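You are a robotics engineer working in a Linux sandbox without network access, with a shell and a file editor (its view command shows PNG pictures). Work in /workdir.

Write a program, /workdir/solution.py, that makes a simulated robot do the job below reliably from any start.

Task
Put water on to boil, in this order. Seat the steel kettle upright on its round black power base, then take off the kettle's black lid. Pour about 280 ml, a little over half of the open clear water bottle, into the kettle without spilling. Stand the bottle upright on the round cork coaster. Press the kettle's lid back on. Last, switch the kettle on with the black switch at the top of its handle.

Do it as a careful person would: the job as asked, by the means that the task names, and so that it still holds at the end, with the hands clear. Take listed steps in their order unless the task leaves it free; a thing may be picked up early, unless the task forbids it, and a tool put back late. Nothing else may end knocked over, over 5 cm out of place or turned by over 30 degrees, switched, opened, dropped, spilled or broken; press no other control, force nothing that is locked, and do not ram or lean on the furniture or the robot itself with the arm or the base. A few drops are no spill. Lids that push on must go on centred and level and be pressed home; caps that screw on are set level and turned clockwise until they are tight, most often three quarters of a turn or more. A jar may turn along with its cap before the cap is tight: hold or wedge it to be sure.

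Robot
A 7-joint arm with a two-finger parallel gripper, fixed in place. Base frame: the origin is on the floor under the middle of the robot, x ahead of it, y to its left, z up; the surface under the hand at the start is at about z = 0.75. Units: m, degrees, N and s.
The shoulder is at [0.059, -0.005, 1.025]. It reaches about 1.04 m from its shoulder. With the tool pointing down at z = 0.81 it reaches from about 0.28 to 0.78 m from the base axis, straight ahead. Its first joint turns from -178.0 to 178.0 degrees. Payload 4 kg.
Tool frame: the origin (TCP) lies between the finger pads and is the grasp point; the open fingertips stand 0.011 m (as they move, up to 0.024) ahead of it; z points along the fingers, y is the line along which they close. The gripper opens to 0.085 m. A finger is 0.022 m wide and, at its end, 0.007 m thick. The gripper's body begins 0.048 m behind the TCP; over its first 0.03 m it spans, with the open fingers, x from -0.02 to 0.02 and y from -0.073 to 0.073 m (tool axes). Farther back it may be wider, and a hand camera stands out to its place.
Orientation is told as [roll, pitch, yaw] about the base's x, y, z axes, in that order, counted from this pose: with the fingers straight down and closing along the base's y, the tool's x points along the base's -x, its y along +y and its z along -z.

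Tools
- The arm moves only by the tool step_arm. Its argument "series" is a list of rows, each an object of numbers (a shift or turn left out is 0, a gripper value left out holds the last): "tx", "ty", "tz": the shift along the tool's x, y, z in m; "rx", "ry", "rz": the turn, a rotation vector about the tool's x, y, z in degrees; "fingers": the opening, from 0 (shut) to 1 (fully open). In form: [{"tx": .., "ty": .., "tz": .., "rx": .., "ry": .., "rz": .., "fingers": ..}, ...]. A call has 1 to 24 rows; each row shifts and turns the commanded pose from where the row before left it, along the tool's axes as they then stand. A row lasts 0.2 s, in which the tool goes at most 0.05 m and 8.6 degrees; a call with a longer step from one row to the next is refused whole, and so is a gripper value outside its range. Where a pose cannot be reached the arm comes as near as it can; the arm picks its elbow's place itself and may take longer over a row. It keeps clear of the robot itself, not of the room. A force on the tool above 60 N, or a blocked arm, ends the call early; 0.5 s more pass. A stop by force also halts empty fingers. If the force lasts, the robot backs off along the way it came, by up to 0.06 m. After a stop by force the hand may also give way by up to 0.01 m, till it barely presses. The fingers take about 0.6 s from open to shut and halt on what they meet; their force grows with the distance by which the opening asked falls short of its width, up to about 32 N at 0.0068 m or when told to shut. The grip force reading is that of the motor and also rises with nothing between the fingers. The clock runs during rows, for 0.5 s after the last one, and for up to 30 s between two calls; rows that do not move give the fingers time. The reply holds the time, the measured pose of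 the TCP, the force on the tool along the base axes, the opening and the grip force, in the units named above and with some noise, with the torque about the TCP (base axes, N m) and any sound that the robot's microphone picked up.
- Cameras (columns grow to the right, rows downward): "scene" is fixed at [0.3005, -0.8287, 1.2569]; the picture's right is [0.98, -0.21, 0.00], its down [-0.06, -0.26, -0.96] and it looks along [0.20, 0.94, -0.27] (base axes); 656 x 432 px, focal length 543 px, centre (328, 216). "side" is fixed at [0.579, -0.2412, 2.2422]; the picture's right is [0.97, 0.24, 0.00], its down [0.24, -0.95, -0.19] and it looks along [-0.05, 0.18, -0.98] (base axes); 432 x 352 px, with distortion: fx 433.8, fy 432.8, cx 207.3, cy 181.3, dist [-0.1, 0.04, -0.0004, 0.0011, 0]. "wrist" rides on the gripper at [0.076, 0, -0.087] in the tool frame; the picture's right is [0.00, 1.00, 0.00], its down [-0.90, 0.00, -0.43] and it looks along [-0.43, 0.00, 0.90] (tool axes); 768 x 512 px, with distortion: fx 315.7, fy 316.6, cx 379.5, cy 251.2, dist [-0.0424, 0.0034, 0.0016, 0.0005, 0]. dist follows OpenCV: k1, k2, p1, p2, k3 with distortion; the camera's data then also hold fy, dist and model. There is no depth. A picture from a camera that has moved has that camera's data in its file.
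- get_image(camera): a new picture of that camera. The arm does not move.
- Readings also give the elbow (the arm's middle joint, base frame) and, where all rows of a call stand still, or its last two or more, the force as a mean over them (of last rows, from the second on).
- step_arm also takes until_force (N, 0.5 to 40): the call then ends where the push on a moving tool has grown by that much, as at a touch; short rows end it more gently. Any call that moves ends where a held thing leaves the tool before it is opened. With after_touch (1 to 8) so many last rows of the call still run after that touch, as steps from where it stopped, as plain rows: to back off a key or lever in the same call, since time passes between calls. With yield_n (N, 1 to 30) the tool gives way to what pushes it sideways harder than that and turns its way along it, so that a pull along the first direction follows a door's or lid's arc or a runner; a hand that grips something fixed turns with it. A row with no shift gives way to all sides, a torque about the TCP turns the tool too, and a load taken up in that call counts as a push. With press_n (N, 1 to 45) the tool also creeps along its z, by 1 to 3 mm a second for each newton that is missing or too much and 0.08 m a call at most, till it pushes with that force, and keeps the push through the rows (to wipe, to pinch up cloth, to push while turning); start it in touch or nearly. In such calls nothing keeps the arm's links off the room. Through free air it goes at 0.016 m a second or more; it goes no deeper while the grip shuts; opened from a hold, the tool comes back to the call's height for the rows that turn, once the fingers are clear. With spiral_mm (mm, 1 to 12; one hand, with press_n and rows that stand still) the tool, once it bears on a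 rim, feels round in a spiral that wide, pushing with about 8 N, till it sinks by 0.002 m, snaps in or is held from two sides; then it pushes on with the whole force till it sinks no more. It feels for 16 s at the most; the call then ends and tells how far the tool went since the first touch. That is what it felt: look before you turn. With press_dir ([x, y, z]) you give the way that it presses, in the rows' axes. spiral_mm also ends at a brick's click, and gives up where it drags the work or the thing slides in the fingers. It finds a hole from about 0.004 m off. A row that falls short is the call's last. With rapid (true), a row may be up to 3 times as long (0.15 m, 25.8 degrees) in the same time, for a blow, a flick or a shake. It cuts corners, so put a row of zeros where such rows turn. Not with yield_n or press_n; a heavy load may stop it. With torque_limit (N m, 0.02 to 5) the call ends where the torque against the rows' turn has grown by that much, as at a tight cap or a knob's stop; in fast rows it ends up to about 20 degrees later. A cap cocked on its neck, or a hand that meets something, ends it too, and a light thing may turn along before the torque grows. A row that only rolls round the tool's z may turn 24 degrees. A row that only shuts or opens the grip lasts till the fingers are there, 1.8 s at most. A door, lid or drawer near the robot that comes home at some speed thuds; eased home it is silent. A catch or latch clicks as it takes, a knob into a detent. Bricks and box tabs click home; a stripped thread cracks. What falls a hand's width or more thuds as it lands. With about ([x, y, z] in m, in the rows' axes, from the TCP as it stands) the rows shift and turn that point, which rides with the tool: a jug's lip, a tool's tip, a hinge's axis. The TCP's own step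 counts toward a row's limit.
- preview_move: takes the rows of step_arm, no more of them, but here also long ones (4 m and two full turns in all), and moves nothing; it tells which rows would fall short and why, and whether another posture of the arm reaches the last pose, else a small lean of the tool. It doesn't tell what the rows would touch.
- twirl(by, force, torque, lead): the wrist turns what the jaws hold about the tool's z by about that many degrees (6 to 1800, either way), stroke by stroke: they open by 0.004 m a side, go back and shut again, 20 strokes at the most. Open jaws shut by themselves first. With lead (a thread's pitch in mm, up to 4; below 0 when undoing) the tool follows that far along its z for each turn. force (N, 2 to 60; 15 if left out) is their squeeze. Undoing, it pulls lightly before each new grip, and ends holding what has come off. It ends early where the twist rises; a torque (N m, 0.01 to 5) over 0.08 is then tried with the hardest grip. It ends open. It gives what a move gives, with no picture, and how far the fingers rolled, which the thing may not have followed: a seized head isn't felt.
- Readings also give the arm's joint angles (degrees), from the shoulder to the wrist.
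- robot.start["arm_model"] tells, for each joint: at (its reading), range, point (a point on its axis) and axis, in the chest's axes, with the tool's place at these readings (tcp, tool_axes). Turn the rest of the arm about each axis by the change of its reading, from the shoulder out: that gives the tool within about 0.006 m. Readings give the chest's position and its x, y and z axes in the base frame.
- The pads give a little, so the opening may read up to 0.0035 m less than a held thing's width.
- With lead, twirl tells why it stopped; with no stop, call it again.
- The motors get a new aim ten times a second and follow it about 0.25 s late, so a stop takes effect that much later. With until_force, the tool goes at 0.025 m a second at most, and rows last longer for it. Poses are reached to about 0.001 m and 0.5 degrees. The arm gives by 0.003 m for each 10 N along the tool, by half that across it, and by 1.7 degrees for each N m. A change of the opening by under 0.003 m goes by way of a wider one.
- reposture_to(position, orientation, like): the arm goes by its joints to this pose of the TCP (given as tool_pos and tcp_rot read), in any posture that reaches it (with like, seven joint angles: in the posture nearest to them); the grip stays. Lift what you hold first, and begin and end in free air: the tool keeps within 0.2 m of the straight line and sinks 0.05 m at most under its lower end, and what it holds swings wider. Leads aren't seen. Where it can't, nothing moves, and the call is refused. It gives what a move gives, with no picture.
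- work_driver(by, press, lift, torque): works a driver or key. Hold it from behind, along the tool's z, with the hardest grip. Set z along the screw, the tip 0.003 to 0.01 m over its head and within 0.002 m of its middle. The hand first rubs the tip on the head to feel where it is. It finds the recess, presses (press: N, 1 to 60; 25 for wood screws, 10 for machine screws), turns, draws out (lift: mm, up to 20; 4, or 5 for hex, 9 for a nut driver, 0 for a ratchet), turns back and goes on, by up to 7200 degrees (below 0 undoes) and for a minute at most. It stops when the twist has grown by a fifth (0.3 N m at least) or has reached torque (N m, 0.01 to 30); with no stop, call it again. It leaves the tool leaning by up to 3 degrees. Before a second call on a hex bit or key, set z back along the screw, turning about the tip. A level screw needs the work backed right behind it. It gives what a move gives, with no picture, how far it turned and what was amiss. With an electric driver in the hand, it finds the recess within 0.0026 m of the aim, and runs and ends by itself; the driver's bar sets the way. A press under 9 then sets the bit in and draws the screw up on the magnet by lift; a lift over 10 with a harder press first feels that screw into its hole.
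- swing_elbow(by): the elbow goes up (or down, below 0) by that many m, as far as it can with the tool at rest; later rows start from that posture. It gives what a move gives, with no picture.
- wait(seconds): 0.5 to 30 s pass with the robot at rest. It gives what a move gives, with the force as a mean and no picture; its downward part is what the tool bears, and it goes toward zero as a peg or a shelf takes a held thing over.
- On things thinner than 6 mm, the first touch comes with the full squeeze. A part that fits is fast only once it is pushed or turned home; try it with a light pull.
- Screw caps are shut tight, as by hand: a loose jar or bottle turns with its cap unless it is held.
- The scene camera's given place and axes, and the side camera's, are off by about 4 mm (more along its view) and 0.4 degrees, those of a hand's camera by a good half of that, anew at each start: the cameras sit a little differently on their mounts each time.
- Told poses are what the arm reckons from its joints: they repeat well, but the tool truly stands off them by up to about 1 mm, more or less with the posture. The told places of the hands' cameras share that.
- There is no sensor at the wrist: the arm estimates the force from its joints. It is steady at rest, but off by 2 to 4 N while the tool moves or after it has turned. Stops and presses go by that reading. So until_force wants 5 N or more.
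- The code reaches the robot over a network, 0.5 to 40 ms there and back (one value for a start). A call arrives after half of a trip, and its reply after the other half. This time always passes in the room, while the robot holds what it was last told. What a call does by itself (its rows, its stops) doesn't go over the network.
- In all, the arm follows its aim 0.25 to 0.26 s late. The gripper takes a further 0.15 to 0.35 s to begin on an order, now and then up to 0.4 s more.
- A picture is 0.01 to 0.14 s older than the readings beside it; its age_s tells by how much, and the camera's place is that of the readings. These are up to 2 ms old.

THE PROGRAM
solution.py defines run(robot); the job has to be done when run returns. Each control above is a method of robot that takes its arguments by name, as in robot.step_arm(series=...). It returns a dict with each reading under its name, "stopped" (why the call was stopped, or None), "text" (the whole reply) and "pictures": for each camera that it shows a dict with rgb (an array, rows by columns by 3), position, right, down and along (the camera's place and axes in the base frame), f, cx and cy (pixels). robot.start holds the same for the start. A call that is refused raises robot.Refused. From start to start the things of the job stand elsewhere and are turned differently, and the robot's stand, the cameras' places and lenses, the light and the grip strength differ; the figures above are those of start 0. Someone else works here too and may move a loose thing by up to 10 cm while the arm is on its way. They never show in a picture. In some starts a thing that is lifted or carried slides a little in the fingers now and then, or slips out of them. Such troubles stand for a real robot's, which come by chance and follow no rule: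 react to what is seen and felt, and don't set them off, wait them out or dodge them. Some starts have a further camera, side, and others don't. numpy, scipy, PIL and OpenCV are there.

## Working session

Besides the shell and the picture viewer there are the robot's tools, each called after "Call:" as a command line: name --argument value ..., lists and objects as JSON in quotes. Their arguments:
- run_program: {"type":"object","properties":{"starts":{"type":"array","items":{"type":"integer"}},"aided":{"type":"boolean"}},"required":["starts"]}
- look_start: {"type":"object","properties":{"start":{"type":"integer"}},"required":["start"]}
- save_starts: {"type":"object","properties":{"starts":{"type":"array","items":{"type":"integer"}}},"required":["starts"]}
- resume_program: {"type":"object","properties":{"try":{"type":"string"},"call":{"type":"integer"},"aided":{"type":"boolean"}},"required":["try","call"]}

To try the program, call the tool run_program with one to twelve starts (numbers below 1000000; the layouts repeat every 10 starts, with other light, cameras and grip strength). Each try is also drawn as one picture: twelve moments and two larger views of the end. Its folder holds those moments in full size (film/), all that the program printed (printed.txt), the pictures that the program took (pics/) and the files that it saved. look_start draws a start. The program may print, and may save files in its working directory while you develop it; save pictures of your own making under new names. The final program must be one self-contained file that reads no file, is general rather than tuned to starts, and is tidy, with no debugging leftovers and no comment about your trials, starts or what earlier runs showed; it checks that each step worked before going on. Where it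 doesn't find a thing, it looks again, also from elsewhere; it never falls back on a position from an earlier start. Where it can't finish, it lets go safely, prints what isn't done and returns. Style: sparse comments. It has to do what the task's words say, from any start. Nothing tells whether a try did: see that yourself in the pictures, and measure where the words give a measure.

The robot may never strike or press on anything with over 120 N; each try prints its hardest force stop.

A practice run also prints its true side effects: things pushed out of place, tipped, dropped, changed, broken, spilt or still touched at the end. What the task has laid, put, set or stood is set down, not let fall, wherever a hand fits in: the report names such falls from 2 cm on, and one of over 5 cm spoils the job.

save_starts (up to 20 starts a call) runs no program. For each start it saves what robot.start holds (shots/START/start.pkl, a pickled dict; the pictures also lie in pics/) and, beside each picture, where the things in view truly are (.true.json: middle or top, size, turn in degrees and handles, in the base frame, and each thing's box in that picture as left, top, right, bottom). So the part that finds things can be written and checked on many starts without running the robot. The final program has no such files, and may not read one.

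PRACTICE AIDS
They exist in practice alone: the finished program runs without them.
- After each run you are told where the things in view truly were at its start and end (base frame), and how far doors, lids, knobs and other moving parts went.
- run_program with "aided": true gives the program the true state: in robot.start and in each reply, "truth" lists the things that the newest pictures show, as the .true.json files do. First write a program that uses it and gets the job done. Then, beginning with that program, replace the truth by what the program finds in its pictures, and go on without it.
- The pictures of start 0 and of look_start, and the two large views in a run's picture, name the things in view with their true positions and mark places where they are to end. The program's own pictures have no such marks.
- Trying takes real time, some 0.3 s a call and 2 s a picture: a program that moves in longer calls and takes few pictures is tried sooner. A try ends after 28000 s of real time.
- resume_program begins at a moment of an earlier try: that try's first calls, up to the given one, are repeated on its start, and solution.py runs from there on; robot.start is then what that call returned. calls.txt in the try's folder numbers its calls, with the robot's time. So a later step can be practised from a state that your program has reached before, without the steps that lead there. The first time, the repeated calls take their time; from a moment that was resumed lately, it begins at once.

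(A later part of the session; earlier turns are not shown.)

```bash
cd /workdir && cat src/g_job.py | sed -n 1,420p
```

```text
# ---- The job ----

HOVER = TABLE + 0.32
CARRY_HEIGHTS = [(CLUTTER_TOP + 0.015, 0.0), (TABLE + 0.24, 0.6)]

# The tool takes hold at place @ offset @ grip, coming from there @ back. The widths are those of
# the fingers as they come, as they hold, and as they are told to close.
Grasp = namedtuple("Grasp", "thing offset grip back opening width squeeze")

# With one finger through the handle's loop, the kettle cannot swing between the pads.
LOOP_GRASPS = [(Grasp(KETTLE, np.eye(4), shift(0.101, 0.003 * side, 0.105) @ turn(y=5.5) @ hand(90 * side, lean),
                      turn(y=-lean) @ shift(-0.06, 0, -0.01) @ turn(y=lean), 0.033, 0.016, 0.0), cost)
               for side in (-1, 1) for lean, cost in ((48, 2.5), (58, 0), (70, 1.5))]
HANDLE_TOP_GRASPS = [(Grasp(KETTLE, np.eye(4), shift(0.088, 0, 0.163) @ hand(heading, lean),
                            shift(z=-0.07), 0.07, 0.038, 0.0), abs(lean) / 60)
                     for heading in (0, 180) for lean in (-15, 0, 15)]
BOTTLE_GRASPS = [(Grasp(BOTTLE, turn(z=heading), shift(-0.003, 0, 0.113) @ hand(0, 62),
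                        shift(z=-0.09), FULL_OPENING, 0.056, 0.05), 0.0) for heading in range(-120, 121, 15)]

# The cone under the lid is too steep to lift it by, but a light hold there slides it along.
CONE_GRASPS = [(Grasp(LID, np.eye(4), shift(z=0.008) @ turn(x=180) @ hand(heading, lean) @ shift(ahead, 0, -0.013),
                      turn(y=-lean) @ shift(z=-0.09) @ turn(y=lean), FULL_OPENING, 0.082, 0.074), 0.0)
               for heading in range(0, 360, 30) for lean, ahead in ((0, 0), (25, 0.008), (45, 0.009))]


def closing_widths(grasp):
    """Small steps round the thing's width, so that the fingers do not jolt it."""
    return [grasp.opening, *np.minimum(grasp.width + np.linspace(0.012, -0.002, 5), FULL_OPENING), grasp.squeeze]


def lid_grasps(offset):
    """The lid is held by the middle of its ridge."""
    return [(Grasp(LID, offset, shift(0.002, 0, 0.043) @ hand(heading, lean) @ shift(z=-0.008),
                   shift(z=-0.07), 0.05, 0.026, 0.0), abs(lean - 10) / 60)
            for heading in (0, 180) for lean in (-10, 10, 22, 35)]


COASTER_SPOTS = [(shift(z=COASTER_TOP) @ turn(z=yaw), 0) for yaw in range(0, 360, 15)]

# Poses in the kettle's axes in which the shut fingertips just touch the free end of the switch.
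SWITCH_TOUCHES = [(shift(0.1015, 0, 0.183) @ hand(heading, lean) @ shift(0.01, 0, -tip_reach(0)),
                   abs(heading - 180) / 300 + lean / 100)
                  for heading in range(60, 301, 30) for lean in (20, 40)]

# What stays in the bottle depends on how far it is tipped: the first angle lets out 280 ml, the others top up.
LEAST_ML = 252
POUR_ANGLES = (87.7, 88.5, 90.5)
DRY_ANGLE = 40


def tipped(kettle, aim, angle):
    """The bottle's pose when tipped over the kettle; aim is its direction and the side of the hand."""
    direction, side = aim
    angles = (0, 30, 45, 55, 65, 75, 87)
    short = np.interp(angle, angles, (0.105, 0.055, 0.025, 0.022, 0.02, 0.018, 0.018))
    above = np.interp(angle, angles, (0.145, 0.13, 0.115, 0.1, 0.082, 0.057, 0.035))
    lip = upright(kettle, direction) @ shift(-short, 0, KETTLE_RIM + above)
    return lip @ turn(y=angle) @ shift(-BOTTLE_LIP[0], 0, -BOTTLE_LIP[1]) @ turn(z=side)


def lever_site(lid):
    """The place under an overturned lid, headed away from the widest gap beside its ridge."""
    return at_height(upright(lid @ shift(z=0.032) @ turn(z=180 + 53 * np.sign(lid[2, 1])) @ turn(x=180)), TABLE)


def lever_poses(roll):
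    """One open finger slides under the edge of an overturned lid and raises it until it tips over."""
    arc = [(0.055 - 0.097 * np.cos(angle), 0.097 * np.sin(angle)) for angle in np.radians(np.linspace(4.5, 95, 7))]
    return [shift(x, 0, z) @ hand(0, 56) @ shift(FULL_OPENING / 2, 0, -tip_reach(FULL_OPENING)) @ turn(z=roll)
            for x, z in [(-0.08, 0.06), (-0.08, 0.0076), *arc, (0.1, 0.1)]]


def ramp(times, angles):
    return np.interp(np.arange(ROW_TIME, times[-1] + ROW_TIME / 2, ROW_TIME), times, angles)


def hover(pose):
    return at_height(pose, max(HOVER, pose[2, 3]))


class Job:
    def __init__(self, robot):
        self.arm = Arm(robot)
        self.scene = Scene(robot, self.arm)
        self.places = self.scene.places
        self.first_views = dict(self.scene.newest)
        self.table_views, self.vacated = [], []
        self.grasp = self.astray = None
        self.tips = 0

    def search(self):
        return Search(self.arm, self.scene, self.grasp)

    def kettle(self):
        return KETTLE if KETTLE in self.places else OPEN_KETTLE

    def go_to_lookout(self, direction, distance, lean=35):
        pose = turn(z=direction) @ shift(distance, 0, TABLE + 0.45) @ hand(0, lean)
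        search = self.search()
        search.jump(lambda way: pose)
        self.arm.jump(pose, search.best().posture)

    def look_round(self, thing, short):
        """Views of a thing's place from three sides."""
        place, views = self.places[thing], []
        for aside in (-12, 0, 12):
            self.go_to_lookout(bearing(place) + aside, max(0.42, apart(place, np.eye(4)) - short))
            views.append(self.scene.view() if self.scene.over_seat(thing) else self.scene.view_of(thing))
        return views

    def find(self, *things):
        """Look from one place after another until all of these things have been seen."""
        direction = bearing(self.places[things[0]]) if things[0] in self.places else 0
        for aside, distance in ((0, 0.5), (25, 0.5), (-25, 0.5), (0, 0.65), (0, 0.38)):
            self.go_to_lookout(direction + aside, distance)
            things = [thing for thing in things if not self.scene.observe(thing, 0.25)]
            if not things:
                return
        raise Setback(f"the {things[0].name} was not found")

    def still_there(self, thing, place):
        return strides(place, self.places[thing], 0.015, 12) < 1

    def reach_for(self, source, plan, opening):
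        """Bring the hand to its entry pose by a thing, planning anew if the thing is moved meanwhile."""
        for _ in range(4):
            place = self.places[source]
            way = plan(place)
            self.arm.jump(hover(place @ way.entry), way.posture)
            self.arm.fingers(opening)
            seen = self.scene.observe(source)
            if seen and self.still_there(source, place):
                self.arm.move(self.places[source] @ way.entry)
                seen = self.scene.observe(source)
                if seen and self.still_there(source, place):
                    return way
                self.arm.move(hover(self.arm.pose))
            if not seen:
                self.find(source)
        self.astray = source
        raise Setback(f"the {source.name} was not where it had been seen")

    def stack(self, thing):
        return [other for other, place in self.places.items() if apart(place, self.places[thing]) < 0.05]

    def plan_hold(self, source, place, grasps, onward):
        """The way to take hold of a thing that best suits what onward plans to follow."""
        search, sample = self.search(), grasps[0][0]
        search.places[source], search.width = place, sample.opening
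        search.branch("grasp", grasps)
        search.choose("grip", [way.grasp.grip for way in search.ways])
        search.choose("entry", [way.grasp.offset @ way.grip @ way.grasp.back for way in search.ways])
        search.jump(lambda way: hover(place @ way.entry))
        search.move(lambda way: place @ way.entry)
        search.move(lambda way: place @ way.grasp.offset @ way.grip, touching=self.stack(source))
        search.held, search.width = sample.thing, sample.width
        onward(search)
        return search.best()

    def take_hold(self, source, grasps, onward):
        way = self.reach_for(source, lambda place: self.plan_hold(source, place, grasps, onward), grasps[0][0].opening)
        grasp = self.grasp = way.grasp
        pose = self.places[source] @ grasp.offset @ grasp.grip
        self.arm.move(between(pose, pose @ grasp.back, 0.75), pose, speed=0.07)
        self.arm.fingers(*closing_widths(grasp)[1:])
        if not self.gripping():
            raise Setback(f"the fingers missed the {grasp.thing.name}")
        return way

    def gripping(self):
        return abs(self.arm.width - self.grasp.width) < 0.007

    def check_hold(self):
        if not self.gripping():
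            raise Setback(f"the {self.grasp.thing.name} has left the fingers")
        return self.scene.observe_grip()

    def pick(self, source, grasps, onward, lift=0.02):
        def lift_and_on(search):
            search.move(lambda way: shift(z=lift) @ way.pose, touching=self.stack(source))
            onward(search)

        self.take_hold(source, grasps, lift_and_on)
        place = self.places[source] @ self.grasp.offset
        self.vacated = [(place, 0)] if place[2, 3] < TABLE + 0.003 else []
        self.scene.take(self.grasp.thing, self.grasp.grip)
        self.arm.move(shift(z=lift) @ self.arm.pose, speed=0.05)
        self.check_hold()

    def release(self):
        grasp, self.grasp = self.grasp, None
        if self.scene.held:
            self.scene.drop()
        self.arm.fingers(*closing_widths(grasp)[-2::-1])
        self.arm.move(self.arm.pose @ grasp.back, speed=0.07)

    def carry_poses(self, way, support):
        """The tool's poses at the two ends of the level way to a spot."""
        here, there = way.pose @ inverse(way.grip), self.places.get(support, np.eye(4)) @ way.spot
        height = max(way.height, here[2, 3], there[2, 3] + 0.06)
        return [at_height(upright(pose), height) @ way.grip for pose in (here, there)]

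    def plan_placing(self, search, support, spots):
        origin, thing = self.places.get(support, np.eye(4)), search.held
        search.branch("height", CARRY_HEIGHTS)
        search.branch("spot", spots)
        search.choose("ends", [self.carry_poses(way, support) for way in search.ways])
        search.move(lambda way: way.ends[0], touching=self.places)
        search.move(lambda way: way.ends[1])
        search.move(lambda way: origin @ way.spot @ way.grip, touching=[support])
        search.held = None
        search.move(lambda way: way.pose @ way.grasp.back, lambda way: hover(way.pose), touching=[support, thing])

    def carry(self, support, spots):
        """Bring the held thing over one of the spots, given in the axes of the support (None: the table)."""
        for _ in range(4):
            search = self.search()
            self.plan_placing(search, support, spots)
            way, place = search.best(), self.places.get(support)
            start, end = way.ends
            self.arm.move(start, speed=0.12)
            for pose in (between(end, start, min(1, 0.16 / (apart(start, end) + 1e-6))), end):
                self.arm.move(pose, speed=0.15)
                self.check_hold()
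                if support and self.scene.observe(support) and not self.still_there(support, place):
                    break
            else:
                return self.places.get(support, np.eye(4)) @ way.spot
        raise Setback(f"the {support.name} was not where it had been seen")

    def lower(self, goal, force=6, gap=0.015):
        """Lower the held thing until it bears, and check that it does so at its goal."""
        def too_high():
            return (self.arm.pose @ inverse(self.scene.grip))[2, 3] > goal[2, 3] + 0.004

        self.arm.move(shift(z=gap + 0.01) @ goal @ self.scene.grip, speed=0.1)
        self.check_hold()
        self.arm.move(shift(z=gap) @ goal @ self.scene.grip)
        hanging = self.arm.load()
        if not self.arm.feel(shift(z=-0.02) @ goal @ self.scene.grip, force):
            raise Setback(f"nothing was felt under the {self.scene.held.name}")
        if too_high():
            self.check_hold()
        if too_high():
            raise Setback(f"the {self.scene.held.name} met something too early")
        for _ in range(4):
            if hanging - self.arm.load() > 3.5:
                break
            self.arm.move(shift(z=-0.001) @ self.arm.pose)

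    def set_down(self, support, spots):
        thing = self.scene.held
        self.lower(self.carry(support, spots))
        self.release()
        self.rise_and_see(thing)

    def rise_and_see(self, thing):
        self.scene.observe(thing)
        self.arm.move(hover(self.arm.pose))
        if not self.scene.observe(thing):
            self.find(thing)

    def recover(self):
        """After a setback: put down what is still held, and take the open hand up."""
        arm, scene = self.arm, self.scene
        self.astray = scene.held or self.astray
        with suppress(Setback):
            if scene.held and self.gripping():
                arm.move(shift(z=0.04) @ arm.pose, speed=0.05)
                self.set_down(None, self.vacated + [(spot, cost + 2) for spot, cost in self.bare_spots()])
        with suppress(Setback):
            if scene.held and self.gripping():
                arm.feel(at_height(arm.pose @ inverse(scene.grip), TABLE - 0.02) @ scene.grip, 6)
        with suppress(Setback):
            if self.grasp:
                self.release()
        with suppress(Setback):
            arm.move(hover(arm.pose), speed=0.1)

    def find_astray(self, thing):
        """Find a thing that has fallen or was badly set down: on the table, or askew on its seat."""
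        scene, place, seat = self.scene, upright(self.places[thing]), self.scene.seat(thing)
        scene.put(thing, at_height(place, TABLE))
        if thing is LID:
            self.right_lid()
        with suppress(Setback):
            self.find(thing)
            if not scene.over_seat(thing, 0.05 + thing.ring[2]):
                return
        scene.put(thing, upright(seat, yaw_of(place)) if thing is LID else at_height(self.places[thing], seat[2, 3]))
        if thing is BOTTLE:
            return self.find(thing)
        scene.observe_askew(thing, self.look_round(thing, 0.1))

    def right_lid(self):
        """If the lid lies upside down, lever it over, if need be after sliding it to where there is room."""
        for _ in range(6):
            views = self.look_round(LID, 0.2)
            if not self.scene.observe_overturned(views):
                return
            self.table_views = self.table_views + views
            try:
                self.lever_lid()
            except OutOfReach:
                self.slide_lid()
        raise Setback("the lid lies upside down")

    def plan_lever(self, sites, room):
        clutter = NearestNDInterpolator(*clutter_map(self.table_views, room))
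        costs = [clutter(apply(site, [(x, 0, 0) for x in (-0.12, -0.06, 0.09, 0.18)])).max() for site in sites]
        search = self.search()
        search.width = FULL_OPENING
        search.branch("site", [(index, 2 * cost) for index, cost in enumerate(costs) if cost < 1])
        search.branch("poses", [(lever_poses(roll), 0) for roll in (-90, 90)])
        search.choose("poses", [sites[way.site] @ way.poses for way in search.ways])
        search.jump(lambda way: hover(way.poses[0]))
        search.move(lambda way: way.poses[1], lambda way: way.poses[-1], touching=[LID])
        return search

    def lever_lid(self):
        site = lever_site(self.places[LID])
        way = self.plan_lever([site], 0.06).best()
        self.arm.jump(hover(way.poses[0]), way.posture)
        self.arm.fingers(FULL_OPENING)
        self.arm.move(*way.poses, hover(way.poses[-1]), speed=0.07)
        self.scene.put(LID, site @ shift(0.17))

    def slide_lid(self):
        def slid(pose, site):
            return sites[site] @ inverse(lever_site(self.places[LID])) @ pose

        def onward(search):
            search.branch("site", options)
            search.move(lambda way: slid(way.pose, way.site))

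        here, sites = lever_site(self.places[LID]), [site for site, _ in self.bare_spots(20)]
        clutter = NearestNDInterpolator(*clutter_map(self.table_views, 0.06))
        options = [(site, cost + 2 * clutter(np.linspace(here, sites[site], 8)[:, :3, 3]).mean())
                   for site, cost in self.plan_lever(sites, 0.085).cheapest("site").items()]
        way = self.take_hold(LID, CONE_GRASPS, onward)
        self.arm.move(slid(self.arm.pose, way.site), speed=0.05, rate=25)
        self.scene.put(LID, slid(self.places[LID], way.site))
        self.release()
        self.arm.move(hover(self.arm.pose))

    def attempt(self, step):
        for _ in range(6):
            try:
                if self.astray:
                    self.find_astray(self.astray)
                    self.astray = None
                step()
                return True
            except Setback as why:
                print(f"Setback: {why}.")
                self.recover()
        return False

    def bare_spots(self, count=8):
        """Free places on the table for what is in the hand, near the kettle's base."""
        yaws = range(0, 360, 30)
        points, clutter = clutter_map(self.table_views, 0.075)
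        costs = 2 * clutter + 2 * np.linalg.norm(points - self.places[BASE][:3, 3], axis=1)
        reach = np.linalg.norm(points[:, :2], axis=1)
        costs[(reach < 0.42) | (reach > 0.72) | (clutter > 1)] = np.inf
        for thing, place in self.places.items():
            if thing is not self.scene.held:
                costs[np.linalg.norm(points[:, :2] - place[:2, 3], axis=1) < 0.15] = np.inf
        spots = []
        while len(spots) < count * len(yaws) and np.isfinite(costs.min()):
            point = points[costs.argmin()]
            self.scene.used.append(point[:2] * 0.9)
            spots += [(shift(*point) @ turn(z=yaw), costs.min()) for yaw in yaws]
            costs[np.linalg.norm(points - point, axis=1) < 0.05] = np.inf
        return spots

    def look_for_room(self):
        self.table_views = []
        for aside in (0, 25, -25):
            self.go_to_lookout(bearing(self.places[BASE]) + aside, 0.47, 15)
            self.table_views.append(self.scene.view())
            spots = self.bare_spots()
            if spots:
                return spots
        raise Setback("no free place was seen on the table")

    def survey(self):
        self.find(KETTLE, BASE, BOTTLE, COASTER)
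        self.scene.calibrate(self.first_views)
        self.table_views = self.scene.records[BASE]

    def seats(self):
        """The ways for the kettle to stand on its base, with the cost of reaching its lid and switch then."""
        def seat(yaw):
            return shift(z=BASE_TOP) @ turn(z=yaw)

        def costs(poses):
            search = self.search()
            search.branch("yaw", [(yaw, 0) for yaw in range(0, 360, 15)])
            search.branch("pose", poses)
            search.jump(lambda way: hover(self.places[BASE] @ seat(way.yaw) @ way.pose))
            return search.cheapest("yaw")

        lid = costs([(LID_SEAT @ grasp.grip, cost) for grasp, cost in lid_grasps(LID_SEAT)])
        switch = costs(SWITCH_TOUCHES)
        return [(seat(yaw), 2 * lid[yaw] + switch[yaw]) for yaw in lid if yaw in switch]

    def turn_kettle(self, onward):
        """If need be, turn the kettle where it stands, so that the hand gets at its handle with ease."""
        costs = {}
        for angle in (0, -30, 30, -55, 55, -80, 80, -105, 105):
            with suppress(OutOfReach):
                costs[angle] = self.plan_hold(KETTLE, self.places[KETTLE] @ turn(z=angle), LOOP_GRASPS, onward).cost
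            if costs.get(0, np.inf) < 4:
                return
        for angle in sorted(costs, key=lambda angle: costs[angle] + (1 + abs(angle) / 100 if angle else 0)):
            if angle == 0:
                return
            with suppress(OutOfReach):
                return self.twist_kettle(angle)
```

```bash
cd /workdir && cat src/g_job.py | sed -n 420,640p
```

```text
                return self.twist_kettle(angle)

    def twist_kettle(self, angle):
        def onward(search):
            search.move(*[lambda way: way.pose @ inverse(way.grip) @ turn(z=angle / 4) @ way.grip] * 4)

        self.take_hold(KETTLE, HANDLE_TOP_GRASPS, onward)
        place = self.places[KETTLE]
        grip = inverse(place) @ self.arm.pose
        self.arm.follow([place @ turn(z=part) @ grip for part in ramp((0, 4), (0, angle))])
        self.release()
        self.scene.put(KETTLE, place @ turn(z=angle))
        self.scene.observe(KETTLE)
        self.arm.move(hover(self.arm.pose))

    def seat_kettle(self):
        def onward(search):
            self.plan_placing(search, BASE, spots)

        spots = self.seats()
        self.turn_kettle(onward)
        self.pick(KETTLE, LOOP_GRASPS, onward)
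        self.set_down(BASE, spots)
        self.check_seated()

    def on_base(self, kettle):
        seat = self.scene.seat(KETTLE)
        return tilt_of(kettle) <= 3 and kettle[2, 3] < seat[2, 3] + 0.005 and apart(kettle, seat) < 0.02

    def check_seated(self):
        if not self.on_base(self.scene.stance(KETTLE)):
            self.find_astray(KETTLE)
            if not self.on_base(self.places[KETTLE]):
                raise Setback("the kettle is not seated")

    def pick_lid(self, support, spots):
        def onward(search):
            self.plan_placing(search, support, spots)

        if KETTLE in self.places:
            self.pick(KETTLE, lid_grasps(LID_SEAT), onward, 0.07)
        else:
            self.pick(LID, lid_grasps(np.eye(4)), onward, 0.07)

    def lay_lid_down(self):
        """Take the lid to a free place, turned much as it sits on the kettle."""
        yaw = yaw_of(self.places[self.kettle()])
        spots = [(spot, cost + abs(wrap(yaw_of(spot) - yaw)) / 90) for spot, cost in self.look_for_room()]
        self.pick_lid(None, spots)
        self.set_down(None, spots)

    def open_kettle(self):
        if KETTLE in self.places or self.scene.over_seat(LID):
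            self.lay_lid_down()
        self.find(OPEN_KETTLE, BOTTLE, COASTER)

    def plan_pouring(self, search):
        kettle = self.places[OPEN_KETTLE]
        search.branch("aim", [((bearing(kettle) + heading - side, side), 0)
                              for heading in range(-90, 91, 15) for side in (-90, 90)])
        search.branch("rise", CARRY_HEIGHTS)
        search.move(lambda way: at_height(upright(way.pose @ inverse(way.grip)), way.rise) @ way.grip,
                    touching=self.places)
        search.move(lambda way: at_height(tipped(kettle, way.aim, 0), way.rise) @ way.grip)
        search.move(*(lambda way, angle=angle: tipped(kettle, way.aim, angle) @ way.grip
                      for angle in (0, 45, 65, max(POUR_ANGLES), 65, 45, 0)))
        self.plan_placing(search, COASTER, COASTER_SPOTS)

    def tip_bottle(self, aim):
        def tip(times, angles):
            poses = [tipped(self.places[OPEN_KETTLE], aim, angle) @ self.scene.grip for angle in ramp(times, angles)]
            if strides(self.arm.pose, poses[0], 0.015, 6) > 1:
                self.arm.move(poses[0], speed=0.05)
            self.arm.follow(poses)

        def look():
            if not self.check_hold():
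                raise Setback("the bottle's neck was not seen")
            self.scene.observe(OPEN_KETTLE)

        kettle, most = self.places[OPEN_KETTLE], POUR_ANGLES[self.tips]
        look()
        if self.still_there(OPEN_KETTLE, kettle):
            tip((0, 0.4, 2, 2.4), (0, 4, DRY_ANGLE - 4, DRY_ANGLE))
            look()
            if self.still_there(OPEN_KETTLE, kettle):
                self.tips += 1
                tip((0, 1, 3, 4.8, 9.4, 14.4), (DRY_ANGLE, 55, 73, 80, most, most))
                self.check_hold()
                tip((0, 1.6), (most, DRY_ANGLE))
            tip((0, 1.6, 2), (DRY_ANGLE, 4, 0))

    def poured_ml(self):
        """How much is gone from the upright bottle, by the water's level; None if that does not show."""
        self.arm.load(1.5)
        self.check_hold()
        level = water_level(self.scene.view(), self.arm.pose @ inverse(self.scene.grip))
        return level and BOTTLE_ML - 1e6 * np.pi * WATER_RADIUS ** 2 * level

    def poured_enough(self):
        poured = self.poured_ml()
        if not poured or poured < LEAST_ML:
            self.carry(COASTER, COASTER_SPOTS)
            poured = self.poured_ml() or poured
        if not poured:
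            print("The water's level does not show; the amount is judged by the bottle's tilt.")
            return True
        print(f"About {poured:.0f} ml are poured.")
        return poured >= LEAST_ML

    def pour(self):
        arm, scene = self.arm, self.scene
        self.pick(BOTTLE, BOTTLE_GRASPS, self.plan_pouring)
        for _ in range(6):
            if self.tips and self.poured_enough():
                return
            if self.tips == len(POUR_ANGLES):
                break
            search = self.search()
            self.plan_pouring(search)
            way = search.best()
            here, ready = upright(arm.pose @ inverse(scene.grip)), tipped(self.places[OPEN_KETTLE], way.aim, 0)
            poses = at_height(here, way.rise), at_height(ready, way.rise), ready
            arm.move(*(pose @ scene.grip for pose in poses), speed=0.12)
            self.tip_bottle(way.aim)
        raise Setback("too little water has run out")

    def stand_bottle(self):
        if not self.scene.over_seat(BOTTLE, 0.012):
            if not self.scene.held:
                self.pick(BOTTLE, BOTTLE_GRASPS, lambda search: self.plan_placing(search, COASTER, COASTER_SPOTS))
            self.set_down(COASTER, COASTER_SPOTS)
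        if not self.scene.over_seat(BOTTLE, 0.012):
            raise Setback("the bottle is not on the coaster")

    def lid_snapped(self):
        return self.arm.heard.rfind("snap") > self.arm.heard.rfind("pop")

    def close_kettle(self):
        arm, scene, spots = self.arm, self.scene, [(LID_SEAT, 0)]
        if LID in self.places and not scene.over_seat(LID):
            self.find(OPEN_KETTLE, LID)
        try:
            self.pick_lid(self.kettle(), spots)
        except OutOfReach:
            self.lay_lid_down()
            raise
        goal = self.carry(OPEN_KETTLE, spots)
        if strides(scene.first_grip, scene.grip, 0.008, 12) > 1:
            raise Setback("the lid has slid in the fingers")
        self.lower(scene.lid_home if strides(goal, scene.lid_home, 0.006, 5) < 1 else goal, 14, 0.036)
        if not self.lid_snapped():
            arm.press_in(16)
        if not self.lid_snapped():
            raise Setback("the lid did not snap home")
        self.release()
        del self.places[LID]
        scene.put(KETTLE, self.places.pop(OPEN_KETTLE))
        self.rise_and_see(KETTLE)
        if not self.lid_snapped():
            raise Setback("the lid came loose again")

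    def press_switch(self):
        def plan(place):
            search = self.search()
            search.width = 0
            search.branch("touch", SWITCH_TOUCHES)
            search.choose("entry", [shift(z=0.04) @ way.touch for way in search.ways])
            search.jump(lambda way: hover(place @ way.entry))
            search.move(lambda way: place @ way.entry)
            search.move(lambda way: place @ way.touch, touching=[KETTLE])
            return search.best()

        way = self.reach_for(KETTLE, plan, 0)
        touch = self.places[KETTLE] @ way.touch
        self.arm.move(shift(z=0.005) @ touch, speed=0.05)
        free = self.arm.load()
        for depth in np.arange(0, 0.013, 0.0015):
            self.arm.move(shift(z=-depth) @ touch)
            if self.switched_on() or free + self.arm.force[2] > 6:
                break
        # A switch that has sprung back would click again under the same stroke.
        self.arm.move(shift(z=0.005) @ touch, shift(z=-depth) @ touch, self.places[KETTLE] @ way.entry, speed=0.02)
        self.rise_and_see(KETTLE)

    def switched_on(self):
        return self.arm.heard.count("click") % 2 == 1

    def switch_on(self):
        if not self.on_base(self.places[KETTLE]):
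            self.seat_kettle()
        self.check_seated()
        if not self.switched_on():
            self.press_switch()
            self.check_seated()
        if not self.switched_on():
            raise Setback("the switch did not latch")


def run(robot):
    job = Job(robot)
    steps = [(job.survey, "finding the things"),
             (job.seat_kettle, "seating the kettle on its base"),
             (job.open_kettle, "taking off the lid"),
             (job.pour, "pouring the water"),
             (job.stand_bottle, "standing the bottle on the coaster"),
             (job.close_kettle, "pressing the lid back on"),
             (job.switch_on, "switching the kettle on")]
    for index, (step, _) in enumerate(steps):
        if not job.attempt(step):
            print("Not done:", "; ".join(words for _, words in steps[index:]))
            return
```

```bash
cd /workdir && cat src/a_geom.py src/b_shapes.py src/d_arm.py src/e_plan.py
```

```text
"""Put water on to boil: seat the kettle, open it, pour, close it and switch it on."""
from collections import namedtuple
from contextlib import suppress
from copy import copy
from itertools import product
from types import SimpleNamespace

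import cv2
import numpy as np
from scipy import ndimage
from scipy.interpolate import NearestNDInterpolator
from scipy.spatial.transform import Rotation

TABLE = 0.75


class Setback(Exception):
    """A step did not work out."""


class OutOfReach(Setback):
    """No safe way was found for the arm."""


# ---- Geometry: poses are 4 x 4 matrices, lengths are in m and angles in degrees ----

def shift(x=0.0, y=0.0, z=0.0):
    pose = np.eye(4)
    pose[:3, 3] = x, y, z
    return pose


def turn(x=0.0, y=0.0, z=0.0):
    pose = np.eye(4)
    pose[:3, :3] = cv2.Rodrigues(np.radians([x, y, z]))[0]
    return pose


def frame(origin, axes):
    pose = shift(*origin)
    pose[:3, :3] = Rotation.from_matrix(np.transpose(axes)).as_matrix()
    return pose


def inverse(pose):
    return np.linalg.inv(pose)


def apply(pose, points):
    return np.asarray(points, float) @ pose[:3, :3].T + pose[:3, 3]


def wrap(angle):
    return (angle + 180) % 360 - 180


def yaw_of(pose):
    return np.degrees(np.arctan2(-pose[0, 1], pose[1, 1]))


def tilt_of(pose):
    return np.degrees(np.arccos(np.clip(pose[2, 2], -1, 1)))


def bearing(pose):
    return np.degrees(np.arctan2(pose[1, 3], pose[0, 3]))


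def apart(a, b):
    return np.linalg.norm(a[:2, 3] - b[:2, 3])


def turn_between(a, b):
    return Rotation.from_matrix(np.swapaxes(a[..., :3, :3], -1, -2) @ b[..., :3, :3]).as_rotvec(degrees=True)


def strides(a, b, length, angle):
    """How many moves of at most this length and angle lead from one pose to the other."""
    return np.maximum(np.linalg.norm((b - a)[..., :3, 3], axis=-1) / length,
                      np.linalg.norm(turn_between(a, b), axis=-1) / angle)


def between(a, b, share):
    pose = a + share * (b - a)
    pose[..., :3, :3] = a[..., :3, :3] @ Rotation.from_rotvec(share * turn_between(a, b), degrees=True).as_matrix()
    return pose


def at_height(pose, z):
    return shift(z=z - pose[2, 3]) @ pose


def upright(pose, yaw=None):
    return shift(*pose[:3, 3]) @ turn(z=yaw_of(pose) if yaw is None else yaw)


def hand(heading, lean):
    """The tool leaning from straight down toward a heading, with its camera on top."""
    return turn(z=heading) @ turn(y=-lean) @ turn(x=180)


def circles(*sections, count=48):
    """Points on level circles round the z axis, each given as (radius, z)."""
    a = np.linspace(0, 2 * np.pi, count, endpoint=False)
    return np.vstack([np.c_[r * np.cos(a), r * np.sin(a), np.full(count, z)] for r, z in sections])


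def box(xs, ys, zs):
    return np.array(list(product(xs, ys, zs)), float)
# ---- The things: z is a thing's axis, from its foot; x points to the kettle's handle ----

# A shape is a list of convex parts. The outline of a part with edge=True is looked for in
# pictures; any other part only hides those listed before it.
Part = namedtuple("Part", "points edge")

BASE_TOP = 0.013
COASTER_TOP = 0.006
KETTLE_RIM = 0.165
LID_SEAT = shift(z=0.136)
COCKED = shift(0.018, 0, 0.014) @ turn(y=-24)
OVERTURNED = shift(z=0.049) @ turn(x=180)
SWITCH_PIVOT = shift(0.0795, 0, 0.179) @ turn(y=8.5)
BOTTLE_LIP = (0.0125, 0.209)
NECK_RING = 0.1973
WATER_RADIUS = 0.0292
BOTTLE_ML = 472

# Cross-sections of the handle: outer x and z, inner x and z, half width.
HANDLE = [(0.0572, 0.1622, 0.0631, 0.1471, 0.0187), (0.0719, 0.1745, 0.0747, 0.1543, 0.0192),
          (0.0913, 0.1773, 0.0859, 0.1578, 0.0194), (0.1079, 0.1677, 0.0912, 0.1556, 0.0180),
          (0.1115, 0.1462, 0.0954, 0.1384, 0.0148), (0.1086, 0.1039, 0.0941, 0.1050, 0.0131),
          (0.1033, 0.0613, 0.0899, 0.0646, 0.0123), (0.0907, 0.0355, 0.0802, 0.0453, 0.0119),
          (0.0593, 0.0193, 0.0593, 0.0345, 0.0129)]


def moved(shape, pose):
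    return [Part(apply(pose, part.points), part.edge) for part in shape]


def handle_parts():
    a = np.linspace(0, 2 * np.pi, 16, endpoint=False)
    c, s = (np.sign(v) * np.abs(v) ** 0.7 for v in (np.cos(a), np.sin(a)))
    rings = [np.c_[(xo + xi + (xo - xi) * c) / 2, w * s, (zo + zi + (zo - zi) * c) / 2]
             for xo, zo, xi, zi, w in HANDLE]
    return [Part(np.vstack(pair), True) for pair in zip(rings, rings[1:])]


def tip_reach(width):
    """How far the fingertips stand ahead of the TCP at this opening."""
    return np.sqrt(0.057 ** 2 - (width / 2 - 0.006) ** 2) - 0.0328


def pad_faces(width):
    tip = tip_reach(width)
    ends = [(0.0109, tip - 0.0374), (0.0109, tip - 0.0042), (0.0095, tip - 0.0013), (0.0063, tip - 0.0001)]
    pad = [Part(np.vstack([box((-x, x), (width / 2, width / 2 + 0.0016), (z,)) for x, z in ends]), True)]
    return pad + moved(pad, turn(z=180))


def gripper_parts(width):
    y, z = width / 2, tip_reach(width)
    link = box((-0.016, 0.016), (y + 0.001, y + 0.038), (z - 0.039, z - 0.06))
    finger = [Part(box((-0.012, 0.012), (y, y + 0.013), (z, z - 0.045)), False),
              Part(np.vstack([link, box((-0.022, 0.022), (0.008, 0.07), (-0.07, -0.09))]), False)]
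    palm = Part(box((-0.014, 0.02), (-0.035, 0.035), (-0.047, -0.09)), False)
    return finger + moved(finger, turn(z=180)) + [palm]


def stripes(*lines):
    """Spots that tell a thing's turn, from lines (start, end, weight); bright ones weigh above 0."""
    points = np.vstack([np.linspace(start, end, 8) for start, end, _ in lines])
    weights = np.repeat([weight for *_, weight in lines], 8)
    return np.vstack([points, points * [1, -1, 1]]), np.tile(weights, 2)


SWITCH_SHAPE = [Part(box((-0.002, 0.028), (-0.0105, 0.0105), (0.0038, 0.0066)), True)]
LID_SHAPE = [Part(circles((0.037, 0.0), (0.052, 0.028)), False),
             Part(circles((0.0589, 0.0299), (0.0593, 0.0335), (0.0524, 0.0386)), True),
             Part(np.vstack([box((-0.008,), (-0.013, 0.013), (0.043, 0.050)),
                             box((0.032,), (-0.0145, 0.0145), (0.044, 0.052)),
                             box((0.058,), (-0.016, 0.016), (0.038, 0.047))]), True),
             Part(box((-0.07, -0.046), (-0.03, 0.03), (0.022, 0.038)), False)]
BODY_SHAPE = [Part(circles((0.0539, 0.0007), (0.0545, 0.008), (0.0545, 0.014)), True), *handle_parts(),
              Part(circles((0.0555, 0.02), (0.0555, KETTLE_RIM - 0.002)), False),
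              Part(box((0.073, 0.088), (-0.012, 0.012), (0.17, 0.1806)), True), *moved(SWITCH_SHAPE, SWITCH_PIVOT)]
MOUTH_SHAPE = [Part(circles((0.054, KETTLE_RIM)), True),
               Part(box((-0.07, -0.04), (-0.04, 0.04), (0.158, KETTLE_RIM)), False)]
DARK_SHAPE = [Part(circles((0.05, KETTLE_RIM)), False), *handle_parts()]
BOTTLE_SHAPE = [Part(circles((0.0295, 0.0), (0.0295, 0.154), BOTTLE_LIP), False),
                Part(circles((0.0152, NECK_RING - 0.0024), (0.0154, NECK_RING + 0.0024)), True)]

HANDLE_STRIPES = stripes(((0.07, 0.004, 0.172), (0.103, 0.004, 0.172), -1),
                         ((0.07, 0.014, 0.167), (0.1, 0.014, 0.167), -1),
                         ((0.103, 0.004, 0.14), (0.097, 0.004, 0.06), -1),
                         ((0.075, 0.028, 0.172), (0.103, 0.028, 0.172), 1))
LID_STRIPES = stripes(((-0.025, 0.009, 0.047), (0.04, 0.011, 0.051), 1),
                      ((-0.03, 0.018, 0.042), (0.035, 0.02, 0.042), -1),
                      ((-0.056, 0.0, 0.033), (-0.055, 0.013, 0.033), 0.5))
NOTCH_STRIPES = stripes(((-0.055, 0.0, 0.016), (-0.052, 0.022, 0.016), 1),
                        ((-0.044, 0.034, 0.016), (-0.036, 0.043, 0.016), -1))
HANDLE_COLUMNS = [(0.072, 0.022, 0.18), (0.094, 0.02, 0.185)]


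class Thing:
    """A thing is first sought by a level ring of its tint: (height, inner radius, outer radius).

    Columns (x, radius, top) stand for it in planning; play is how far it may slide in the fingers.
    """

    def __init__(self, name, shape, tint, ring, columns=(), marks=None, play=None, tilt=0):
        self.name, self.shape, self.tint, self.ring = name, shape, tint, ring
        self.columns, self.marks, self.play = columns, marks, play
        self.slack = (0.01, 0.01, 0.002, tilt, tilt, 3) if marks else (0.01, 0.01, 0, 0, 0, 0)


BASE = Thing("base", [Part(circles((0.0524, 0.0093), (0.0524, BASE_TOP)), True)], "black", (BASE_TOP, 0, 0.053))
COASTER = Thing("coaster", [Part(circles((0.0503, 0.0007), (0.0503, COASTER_TOP)), True)], "cork",
                (COASTER_TOP, 0, 0.05))
BOTTLE = Thing("bottle", BOTTLE_SHAPE, "blue", (NECK_RING, 0.012, 0.0165), [(0, 0.03, 0.18), (0, 0.016, 0.21)],
               play=(0, 0, 0.008, 1, 3, 0))
LID = Thing("lid", LID_SHAPE, "black", (0.033, 0, 0.059), [(0, 0.06, 0.053)], LID_STRIPES,
            play=(0.005, 0.001, 0.004, 2, 5, 1))
OVERTURNED_LID = Thing("overturned lid", moved(LID_SHAPE[1:] + LID_SHAPE[:1], OVERTURNED), "black",
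                       (0.017, 0, 0.059), marks=NOTCH_STRIPES, tilt=8)
KETTLE = Thing("kettle", BODY_SHAPE + moved(LID_SHAPE, LID_SEAT), "black", (0.169, 0, 0.059),
               [(0, 0.06, 0.19), *HANDLE_COLUMNS], HANDLE_STRIPES, play=(0.001, 0.004, 0.006, 4, 3, 4))
OPEN_KETTLE = Thing("open kettle", BODY_SHAPE + MOUTH_SHAPE, "black", (KETTLE_RIM, 0, 0.054),
                    [(0, 0.058, KETTLE_RIM), *HANDLE_COLUMNS], HANDLE_STRIPES)

# What each thing is to be set on, and how high it then stands over that one's foot.
SUPPORTS = {KETTLE: (BASE, BASE_TOP), BOTTLE: (COASTER, COASTER_TOP), LID: (OPEN_KETTLE, LID_SEAT[2, 3])}
# ---- The arm ----

FULL_OPENING = 0.085
ROW_TIME = 0.2


def hand_balls(width):
    """Balls (x, y, z, radius) that stand for the hand, in the tool's axes."""
    y = width / 2
    side = np.array([(0, y + 0.004, 0.008, 0.011), (0, y + 0.008, -0.015, 0.014), (0, y + 0.02, -0.037, 0.02),
                     (0, 0.05, -0.065, 0.024), (0.06, 0.028, -0.15, 0.026)])
    middle = [(0, 0, -0.08, 0.035), (0.083, 0, -0.1, 0.024), (-0.04, 0, -0.1, 0.022)]
    return np.vstack([side, side * [1, -1, 1, 1], middle, [(0, 0, z, 0.045) for z in (-0.13, -0.19, -0.25)]])


def carry_balls(poses, balls):
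    centres = np.swapaxes(poses[:, :3, :3] @ balls[:, :3].T + poses[:, :3, 3:], 1, 2)
    return np.concatenate([centres, np.broadcast_to(balls[:, 3:], (len(poses), len(balls), 1))], 2)


def link_balls(start, end, count):
    centres = np.linspace(start, end, count, axis=1)
    return np.concatenate([centres, np.full((len(start), count, 1), 0.055)], 2)


class Kinematics:
    """The arm's joints, for many postures at once."""

    def __init__(self, start):
        model, chest = start["arm_model"], frame(start["chest position"], start["chest axes"])
        self.rest = np.array(model["at"])
        self.low, self.high = np.transpose(model["range"])
        self.points = apply(chest, model["point"])
        self.axes = model["axis"] @ chest[:3, :3].T / np.linalg.norm(model["axis"], axis=1)[:, None]
        self.tool = chest @ frame(model["tcp"], model["tool_axes"])
        self.twists = np.zeros((7, 4, 4))
        self.twists[:, :3, :3] = np.cross(np.eye(3), self.axes[:, None])
        self.twists[:, :3, 3] = np.cross(self.points, self.axes)

    def forward(self, postures):
        """The tool's poses, and a point on each joint's axis and its direction."""
        angles = np.radians(postures - self.rest).T[..., None, None]
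        link = np.tile(np.eye(4), (len(postures), 1, 1))
        points, axes = [], []
        for point, axis, twist, angle in zip(self.points, self.axes, self.twists, angles):
            points.append(link[:, :3, :3] @ point + link[:, :3, 3])
            axes.append(link[:, :3, :3] @ axis)
            link = link @ (np.eye(4) + np.sin(angle) * twist + (1 - np.cos(angle)) * (twist @ twist))
        return link @ self.tool, np.stack(points, 1), np.stack(axes, 1)

    @staticmethod
    def errors(poses, goals):
        spin = np.cross(poses[:, :3, :3], goals[:, :3, :3], axis=1).sum(2) / 2
        return np.c_[(goals - poses)[:, :3, 3], 0.3 * spin]

    def change(self, state, goals, moving=1):
        """The least change of the moving joints that takes the tool to nearby goals."""
        poses, points, axes = state
        columns = np.concatenate([np.cross(axes, poses[:, None, :3, 3] - points), 0.3 * axes], 2)
        columns = columns * np.reshape(moving, (-1, 1))
        gram = np.swapaxes(columns, 1, 2) @ columns + 1e-4 * np.eye(6)
        change = np.degrees(columns @ np.linalg.solve(gram, self.errors(poses, goals)[..., None]))[..., 0]
        return change / np.maximum(1, np.abs(change).max(1, keepdims=True) / 25)

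    def postures(self, goals):
        """Postures that reach the goals, with the elbow and wrist in several ways, and the goal of each."""
        swings = (-50, -25, 0, 25, 50)
        index = np.repeat(np.arange(len(goals)), len(swings))
        postures = np.array([(bearing(goal), 30, swing, 85, 0, 40, 0) for goal in goals for swing in swings])
        for _ in range(40):
            state = self.forward(postures)
            postures += self.change(state, goals[index], (1, 1, 0, 1, 1, 1, 1))
            postures[:, 3] = np.clip(postures[:, 3], 10, self.high[3])
        reached = np.linalg.norm(self.errors(state[0], goals[index]), axis=1) < 0.001
        flipped = postures * (1, 1, 1, 1, 1, -1, 1) + (0, 0, 0, 0, 180, 0, 180)
        postures = wrap(np.vstack([postures, flipped]))
        good = np.tile(reached, 2) & np.isfinite(self.strain(postures))
        return postures[good], np.tile(index, 2)[good]

    def strain(self, postures):
        margin = np.minimum(postures - self.low, self.high - postures).min(1)
        angles = np.radians(postures.T)
        locked = np.hypot(np.sin(angles[5]), np.cos(angles[4]))
        nearness = np.maximum(0, 1 - np.array([margin / 20, postures[:, 3] / 45, locked / 0.4]))
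        return np.where(margin < 2, np.inf, (2, 4, 3) @ nearness ** 2)


class Arm:
    """Moves the tool and keeps the newest readings."""

    def __init__(self, robot):
        self.robot = robot
        self.kinematics = Kinematics(robot.start)
        self.heard, self.refused = "", []
        self.read(robot.start)

    def read(self, reply):
        axes = Rotation.from_euler("xyz", reply["tcp_rot"], degrees=True).as_matrix().T
        self.pose = frame(reply["tool_pos"], axes) @ turn(y=180)
        self.posture = np.array(reply["joint angles"])
        self.width = reply["gripper_width"]
        self.force = np.array(reply.get("mean force", reply["wrist_force"]))
        self.heard += str(reply.get("heard", ""))
        return reply["stopped"]

    def call(self, control, **arguments):
        try:
            return self.read(control(**arguments))
        except self.robot.Refused as why:
            raise Setback(f"a move was refused: {why}") from why

    def send(self, poses, **options):
        """Go through the poses, one in each row; returns why the arm stopped, if it did."""
        rows = [dict(zip(("tx", "ty", "tz", "rx", "ry", "rz"),
                         np.r_[(inverse(a) @ b)[:3, 3], turn_between(a, b)].tolist()))
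                for a, b in zip([self.pose, *poses], poses)]
        for first in range(0, len(rows), 24):
            stopped = self.call(self.robot.step_arm, series=rows[first:first + 24], **options)
            if stopped:
                return stopped
        return None

    def check(self, stopped, goal):
        if stopped:
            raise Setback(f"the arm stopped: {stopped}")
        if strides(self.pose, goal, 0.012, 4) > 1:
            raise Setback("the arm fell short")

    def follow(self, poses):
        self.check(self.send(poses), poses[-1])

    def move(self, *goals, speed=0.2, rate=40):
        """Go straight to each goal in turn, easing in and out."""
        for goal in goals:
            count = int(strides(self.pose, goal, speed * ROW_TIME, rate * ROW_TIME)) + 3
            shares = np.cumsum([min(row + 1, count - row, 3) for row in range(count)])
            self.follow([between(self.pose, goal, share) for share in shares / shares[-1]])

    def feel(self, goal, force):
        """Creep toward a goal; tells whether something pushed back with this force."""
        count = min(24, int(strides(self.pose, goal, 0.002, 2)) + 1)
        poses = [between(self.pose, goal, (row + 1) / count) for row in range(count)]
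        return bool(self.send(poses, until_force=force))

    def press_in(self, force):
        """Press straight down, feeling round in a small spiral."""
        self.call(self.robot.step_arm, series=[{}] * 8, press_n=force, spiral_mm=4,
                  press_dir=(-self.pose[2, :3]).tolist())

    def jump(self, goal, posture):
        angles = Rotation.from_matrix((goal @ turn(y=180))[:3, :3]).as_euler("xyz", degrees=True)
        self.refused.append(posture)
        self.check(self.call(self.robot.reposture_to, position=goal[:3, 3].tolist(),
                             orientation=angles.tolist(), like=posture.tolist()), goal)
        self.refused.clear()

    def fingers(self, *widths):
        self.call(self.robot.step_arm, series=[{"fingers": width / FULL_OPENING} for width in widths])

    def load(self, seconds=0.5):
        """The downward force on the tool at rest."""
        self.call(self.robot.wait, seconds=seconds)
        return -self.force[2]

    def shape(self):
        poses, points, _ = self.kinematics.forward(self.posture[None])
        balls = np.hstack([carry_balls(poses, hand_balls(self.width)), link_balls(points[:, 1], points[:, 3], 10),
                           link_balls(points[:, 3], points[:, 5], 8)])[0]
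        ball = circles((0.5, -0.9), (1.1, 0), (0.5, 0.9), count=8)
        return [Part(ball * radius + centre, False) for *centre, radius in balls]
# ---- Planning ----

# Whatever else stands on the table is taken to be lower than this.
CLUTTER_TOP = TABLE + 0.1
COMPASS = circles((1, 0), count=16)[:, :2].T


class Search:
    """Follows many ways of going on from the arm's posture side by side, and drops the costly ones.

    A way is a set of named choices; goals are functions that give the tool's pose for a way.
    """

    def __init__(self, arm, scene, grasp):
        self.kinematics, self.refused, self.places = arm.kinematics, arm.refused, dict(scene.places)
        self.ways = [SimpleNamespace(pose=arm.pose, grip=scene.grip, grasp=grasp)]
        self.postures, self.costs = arm.posture[None], np.zeros(1)
        self.width, self.held = arm.width, scene.held
        foot = self.kinematics.points[0, :2]
        self.own_column = (*foot, 0.08, self.kinematics.points[1, 2] + 0.1)
        # The room is only known to be free in front of the robot and round the places in use.
        self.extent = np.max([foot @ COMPASS + (0.45 if scene.used else 0.7) * np.clip(1 + COMPASS[0], 0.25, 1),
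                              *(point @ COMPASS + 0.1 for point in scene.used)], 0)

    def keep(self, index):
        if not len(index):
            raise OutOfReach("no safe way within reach was found")
        self.ways = [self.ways[i] for i in index]
        self.postures, self.costs = self.postures[index], self.costs[index]

    def choose(self, name, values):
        self.ways = [SimpleNamespace(**{**vars(way), name: value}) for way, value in zip(self.ways, values)]

    def branch(self, name, options):
        """Try each way with each of these (value, cost)."""
        if not options:
            raise OutOfReach(f"there was no {name} to choose")
        values, costs = zip(*options)
        cheapest = np.argsort(self.costs)[:max(1, 2400 // len(values))]
        self.keep(np.repeat(cheapest, len(values)))
        self.choose(name, values * len(cheapest))
        self.costs = self.costs + np.tile(costs, len(cheapest))

    def risk(self, postures, state, grips, touching):
        poses, points, _ = state
        forearm = link_balls(points[:, 3], points[:, 5], 5)
        balls = [forearm, carry_balls(poses, hand_balls(self.width))]
        if self.held:
            balls.append(carry_balls(poses @ grips, np.array(
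                [(x, 0, z, radius) for x, radius, top in self.held.columns
                 for z in np.linspace(radius, max(top - radius, radius), 4)])))
        balls = np.hstack(balls)
        columns = np.array([self.own_column] + [
            (*apply(place, (x, 0, 0))[:2], radius, place[2, 3] + top) for thing, place in self.places.items()
            if thing is not self.held and thing not in touching for x, radius, top in thing.columns])
        x, y, z, radius = balls.transpose(2, 0, 1)[..., None]
        beside, above = np.hypot(x - columns[:, 0], y - columns[:, 1]) - columns[:, 2], z - columns[:, 3]
        gap = (np.hypot(np.maximum(beside, 0), np.maximum(above, 0)) - radius).min((1, 2))
        gap = np.minimum(gap, (forearm[..., 2] - forearm[..., 3]).min(1) - CLUTTER_TOP)
        beyond = (balls[:, ::2, :2] @ COMPASS + balls[:, ::2, 3:] - self.extent).max((1, 2))
        return (self.kinematics.strain(postures) + (np.maximum(0, beyond) / 0.08) ** 2
                + np.where((gap < 0.003) | (beyond > 0.14), np.inf, 2 * np.maximum(0, 1 - gap / 0.035) ** 2))

    def jump(self, goal):
        """Go by the joints, with an empty hand, to any posture that reaches the goal."""
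        ends, index = self.kinematics.postures(np.array([goal(way) for way in self.ways]))
        self.keep(index)
        starts = self.postures
        worst = sum(50 * (np.abs(ends - posture).max(1) < 30) for posture in self.refused)
        worst = worst + 4 * (np.abs(ends[:, (4, 6)]).min(1) > 160)
        first, last = (self.kinematics.forward(postures)[0][:, :3, 3] for postures in (starts, ends))
        for share in np.linspace(0.1, 1, 10):
            postures = starts + share * (ends - starts)
            state = self.kinematics.forward(postures)
            stray = np.linalg.norm(state[0][:, :3, 3] - first - share * (last - first), axis=1)
            sunk = np.maximum(0, np.minimum(first[:, 2], last[:, 2]) - state[0][:, 2, 3])
            worst = np.maximum(worst, self.risk(postures, state, None, ()) + (stray / 0.2) ** 2 + (sunk / 0.05) ** 2)
        self.costs = self.costs + worst + np.abs(ends - starts).max(1) / 400 + np.abs(ends[:, (2, 4)]).sum(1) / 250
        self.postures = ends
        self.choose("posture", ends)
        self.keep(np.flatnonzero(np.isfinite(self.costs)))

    def move(self, *goals, touching=()):
        """Go straight through the goals, with the postures that the arm then takes by itself."""
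        kinematics = self.kinematics
        worst = np.zeros(len(self.ways))
        for goal in goals:
            grips = inverse([way.grip for way in self.ways]) if self.held else None
            state = kinematics.forward(self.postures)
            starts, ends = state[0], np.array([goal(way) for way in self.ways])
            count = int(strides(starts, ends, 0.04, 10).max()) + 1
            for share in [*np.linspace(0, 1, count + 1)[1:], 1]:
                aims = between(starts, ends, share)
                change = kinematics.change(state, aims)
                self.postures = self.postures + change
                state = kinematics.forward(self.postures)
                lag = np.linalg.norm(kinematics.errors(state[0], aims), axis=1)
                self.costs = self.costs + np.where(lag > 0.03, np.inf, np.abs(change).max(1) / 400)
                worst = np.maximum(worst, self.risk(self.postures, state, grips, touching))
            self.choose("pose", ends)
            alive = np.flatnonzero(np.isfinite(self.costs + worst) & (lag < 0.002))
            self.keep(alive)
            worst = worst[alive]
        self.costs = self.costs + worst

    def best(self):
        self.choose("cost", self.costs)
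        return self.ways[self.costs.argmin()]

    def cheapest(self, name):
        """The least cost for each value of a choice that is still open."""
        return {getattr(self.ways[i], name): self.costs[i] - self.costs.min() for i in np.argsort(-self.costs)}
```

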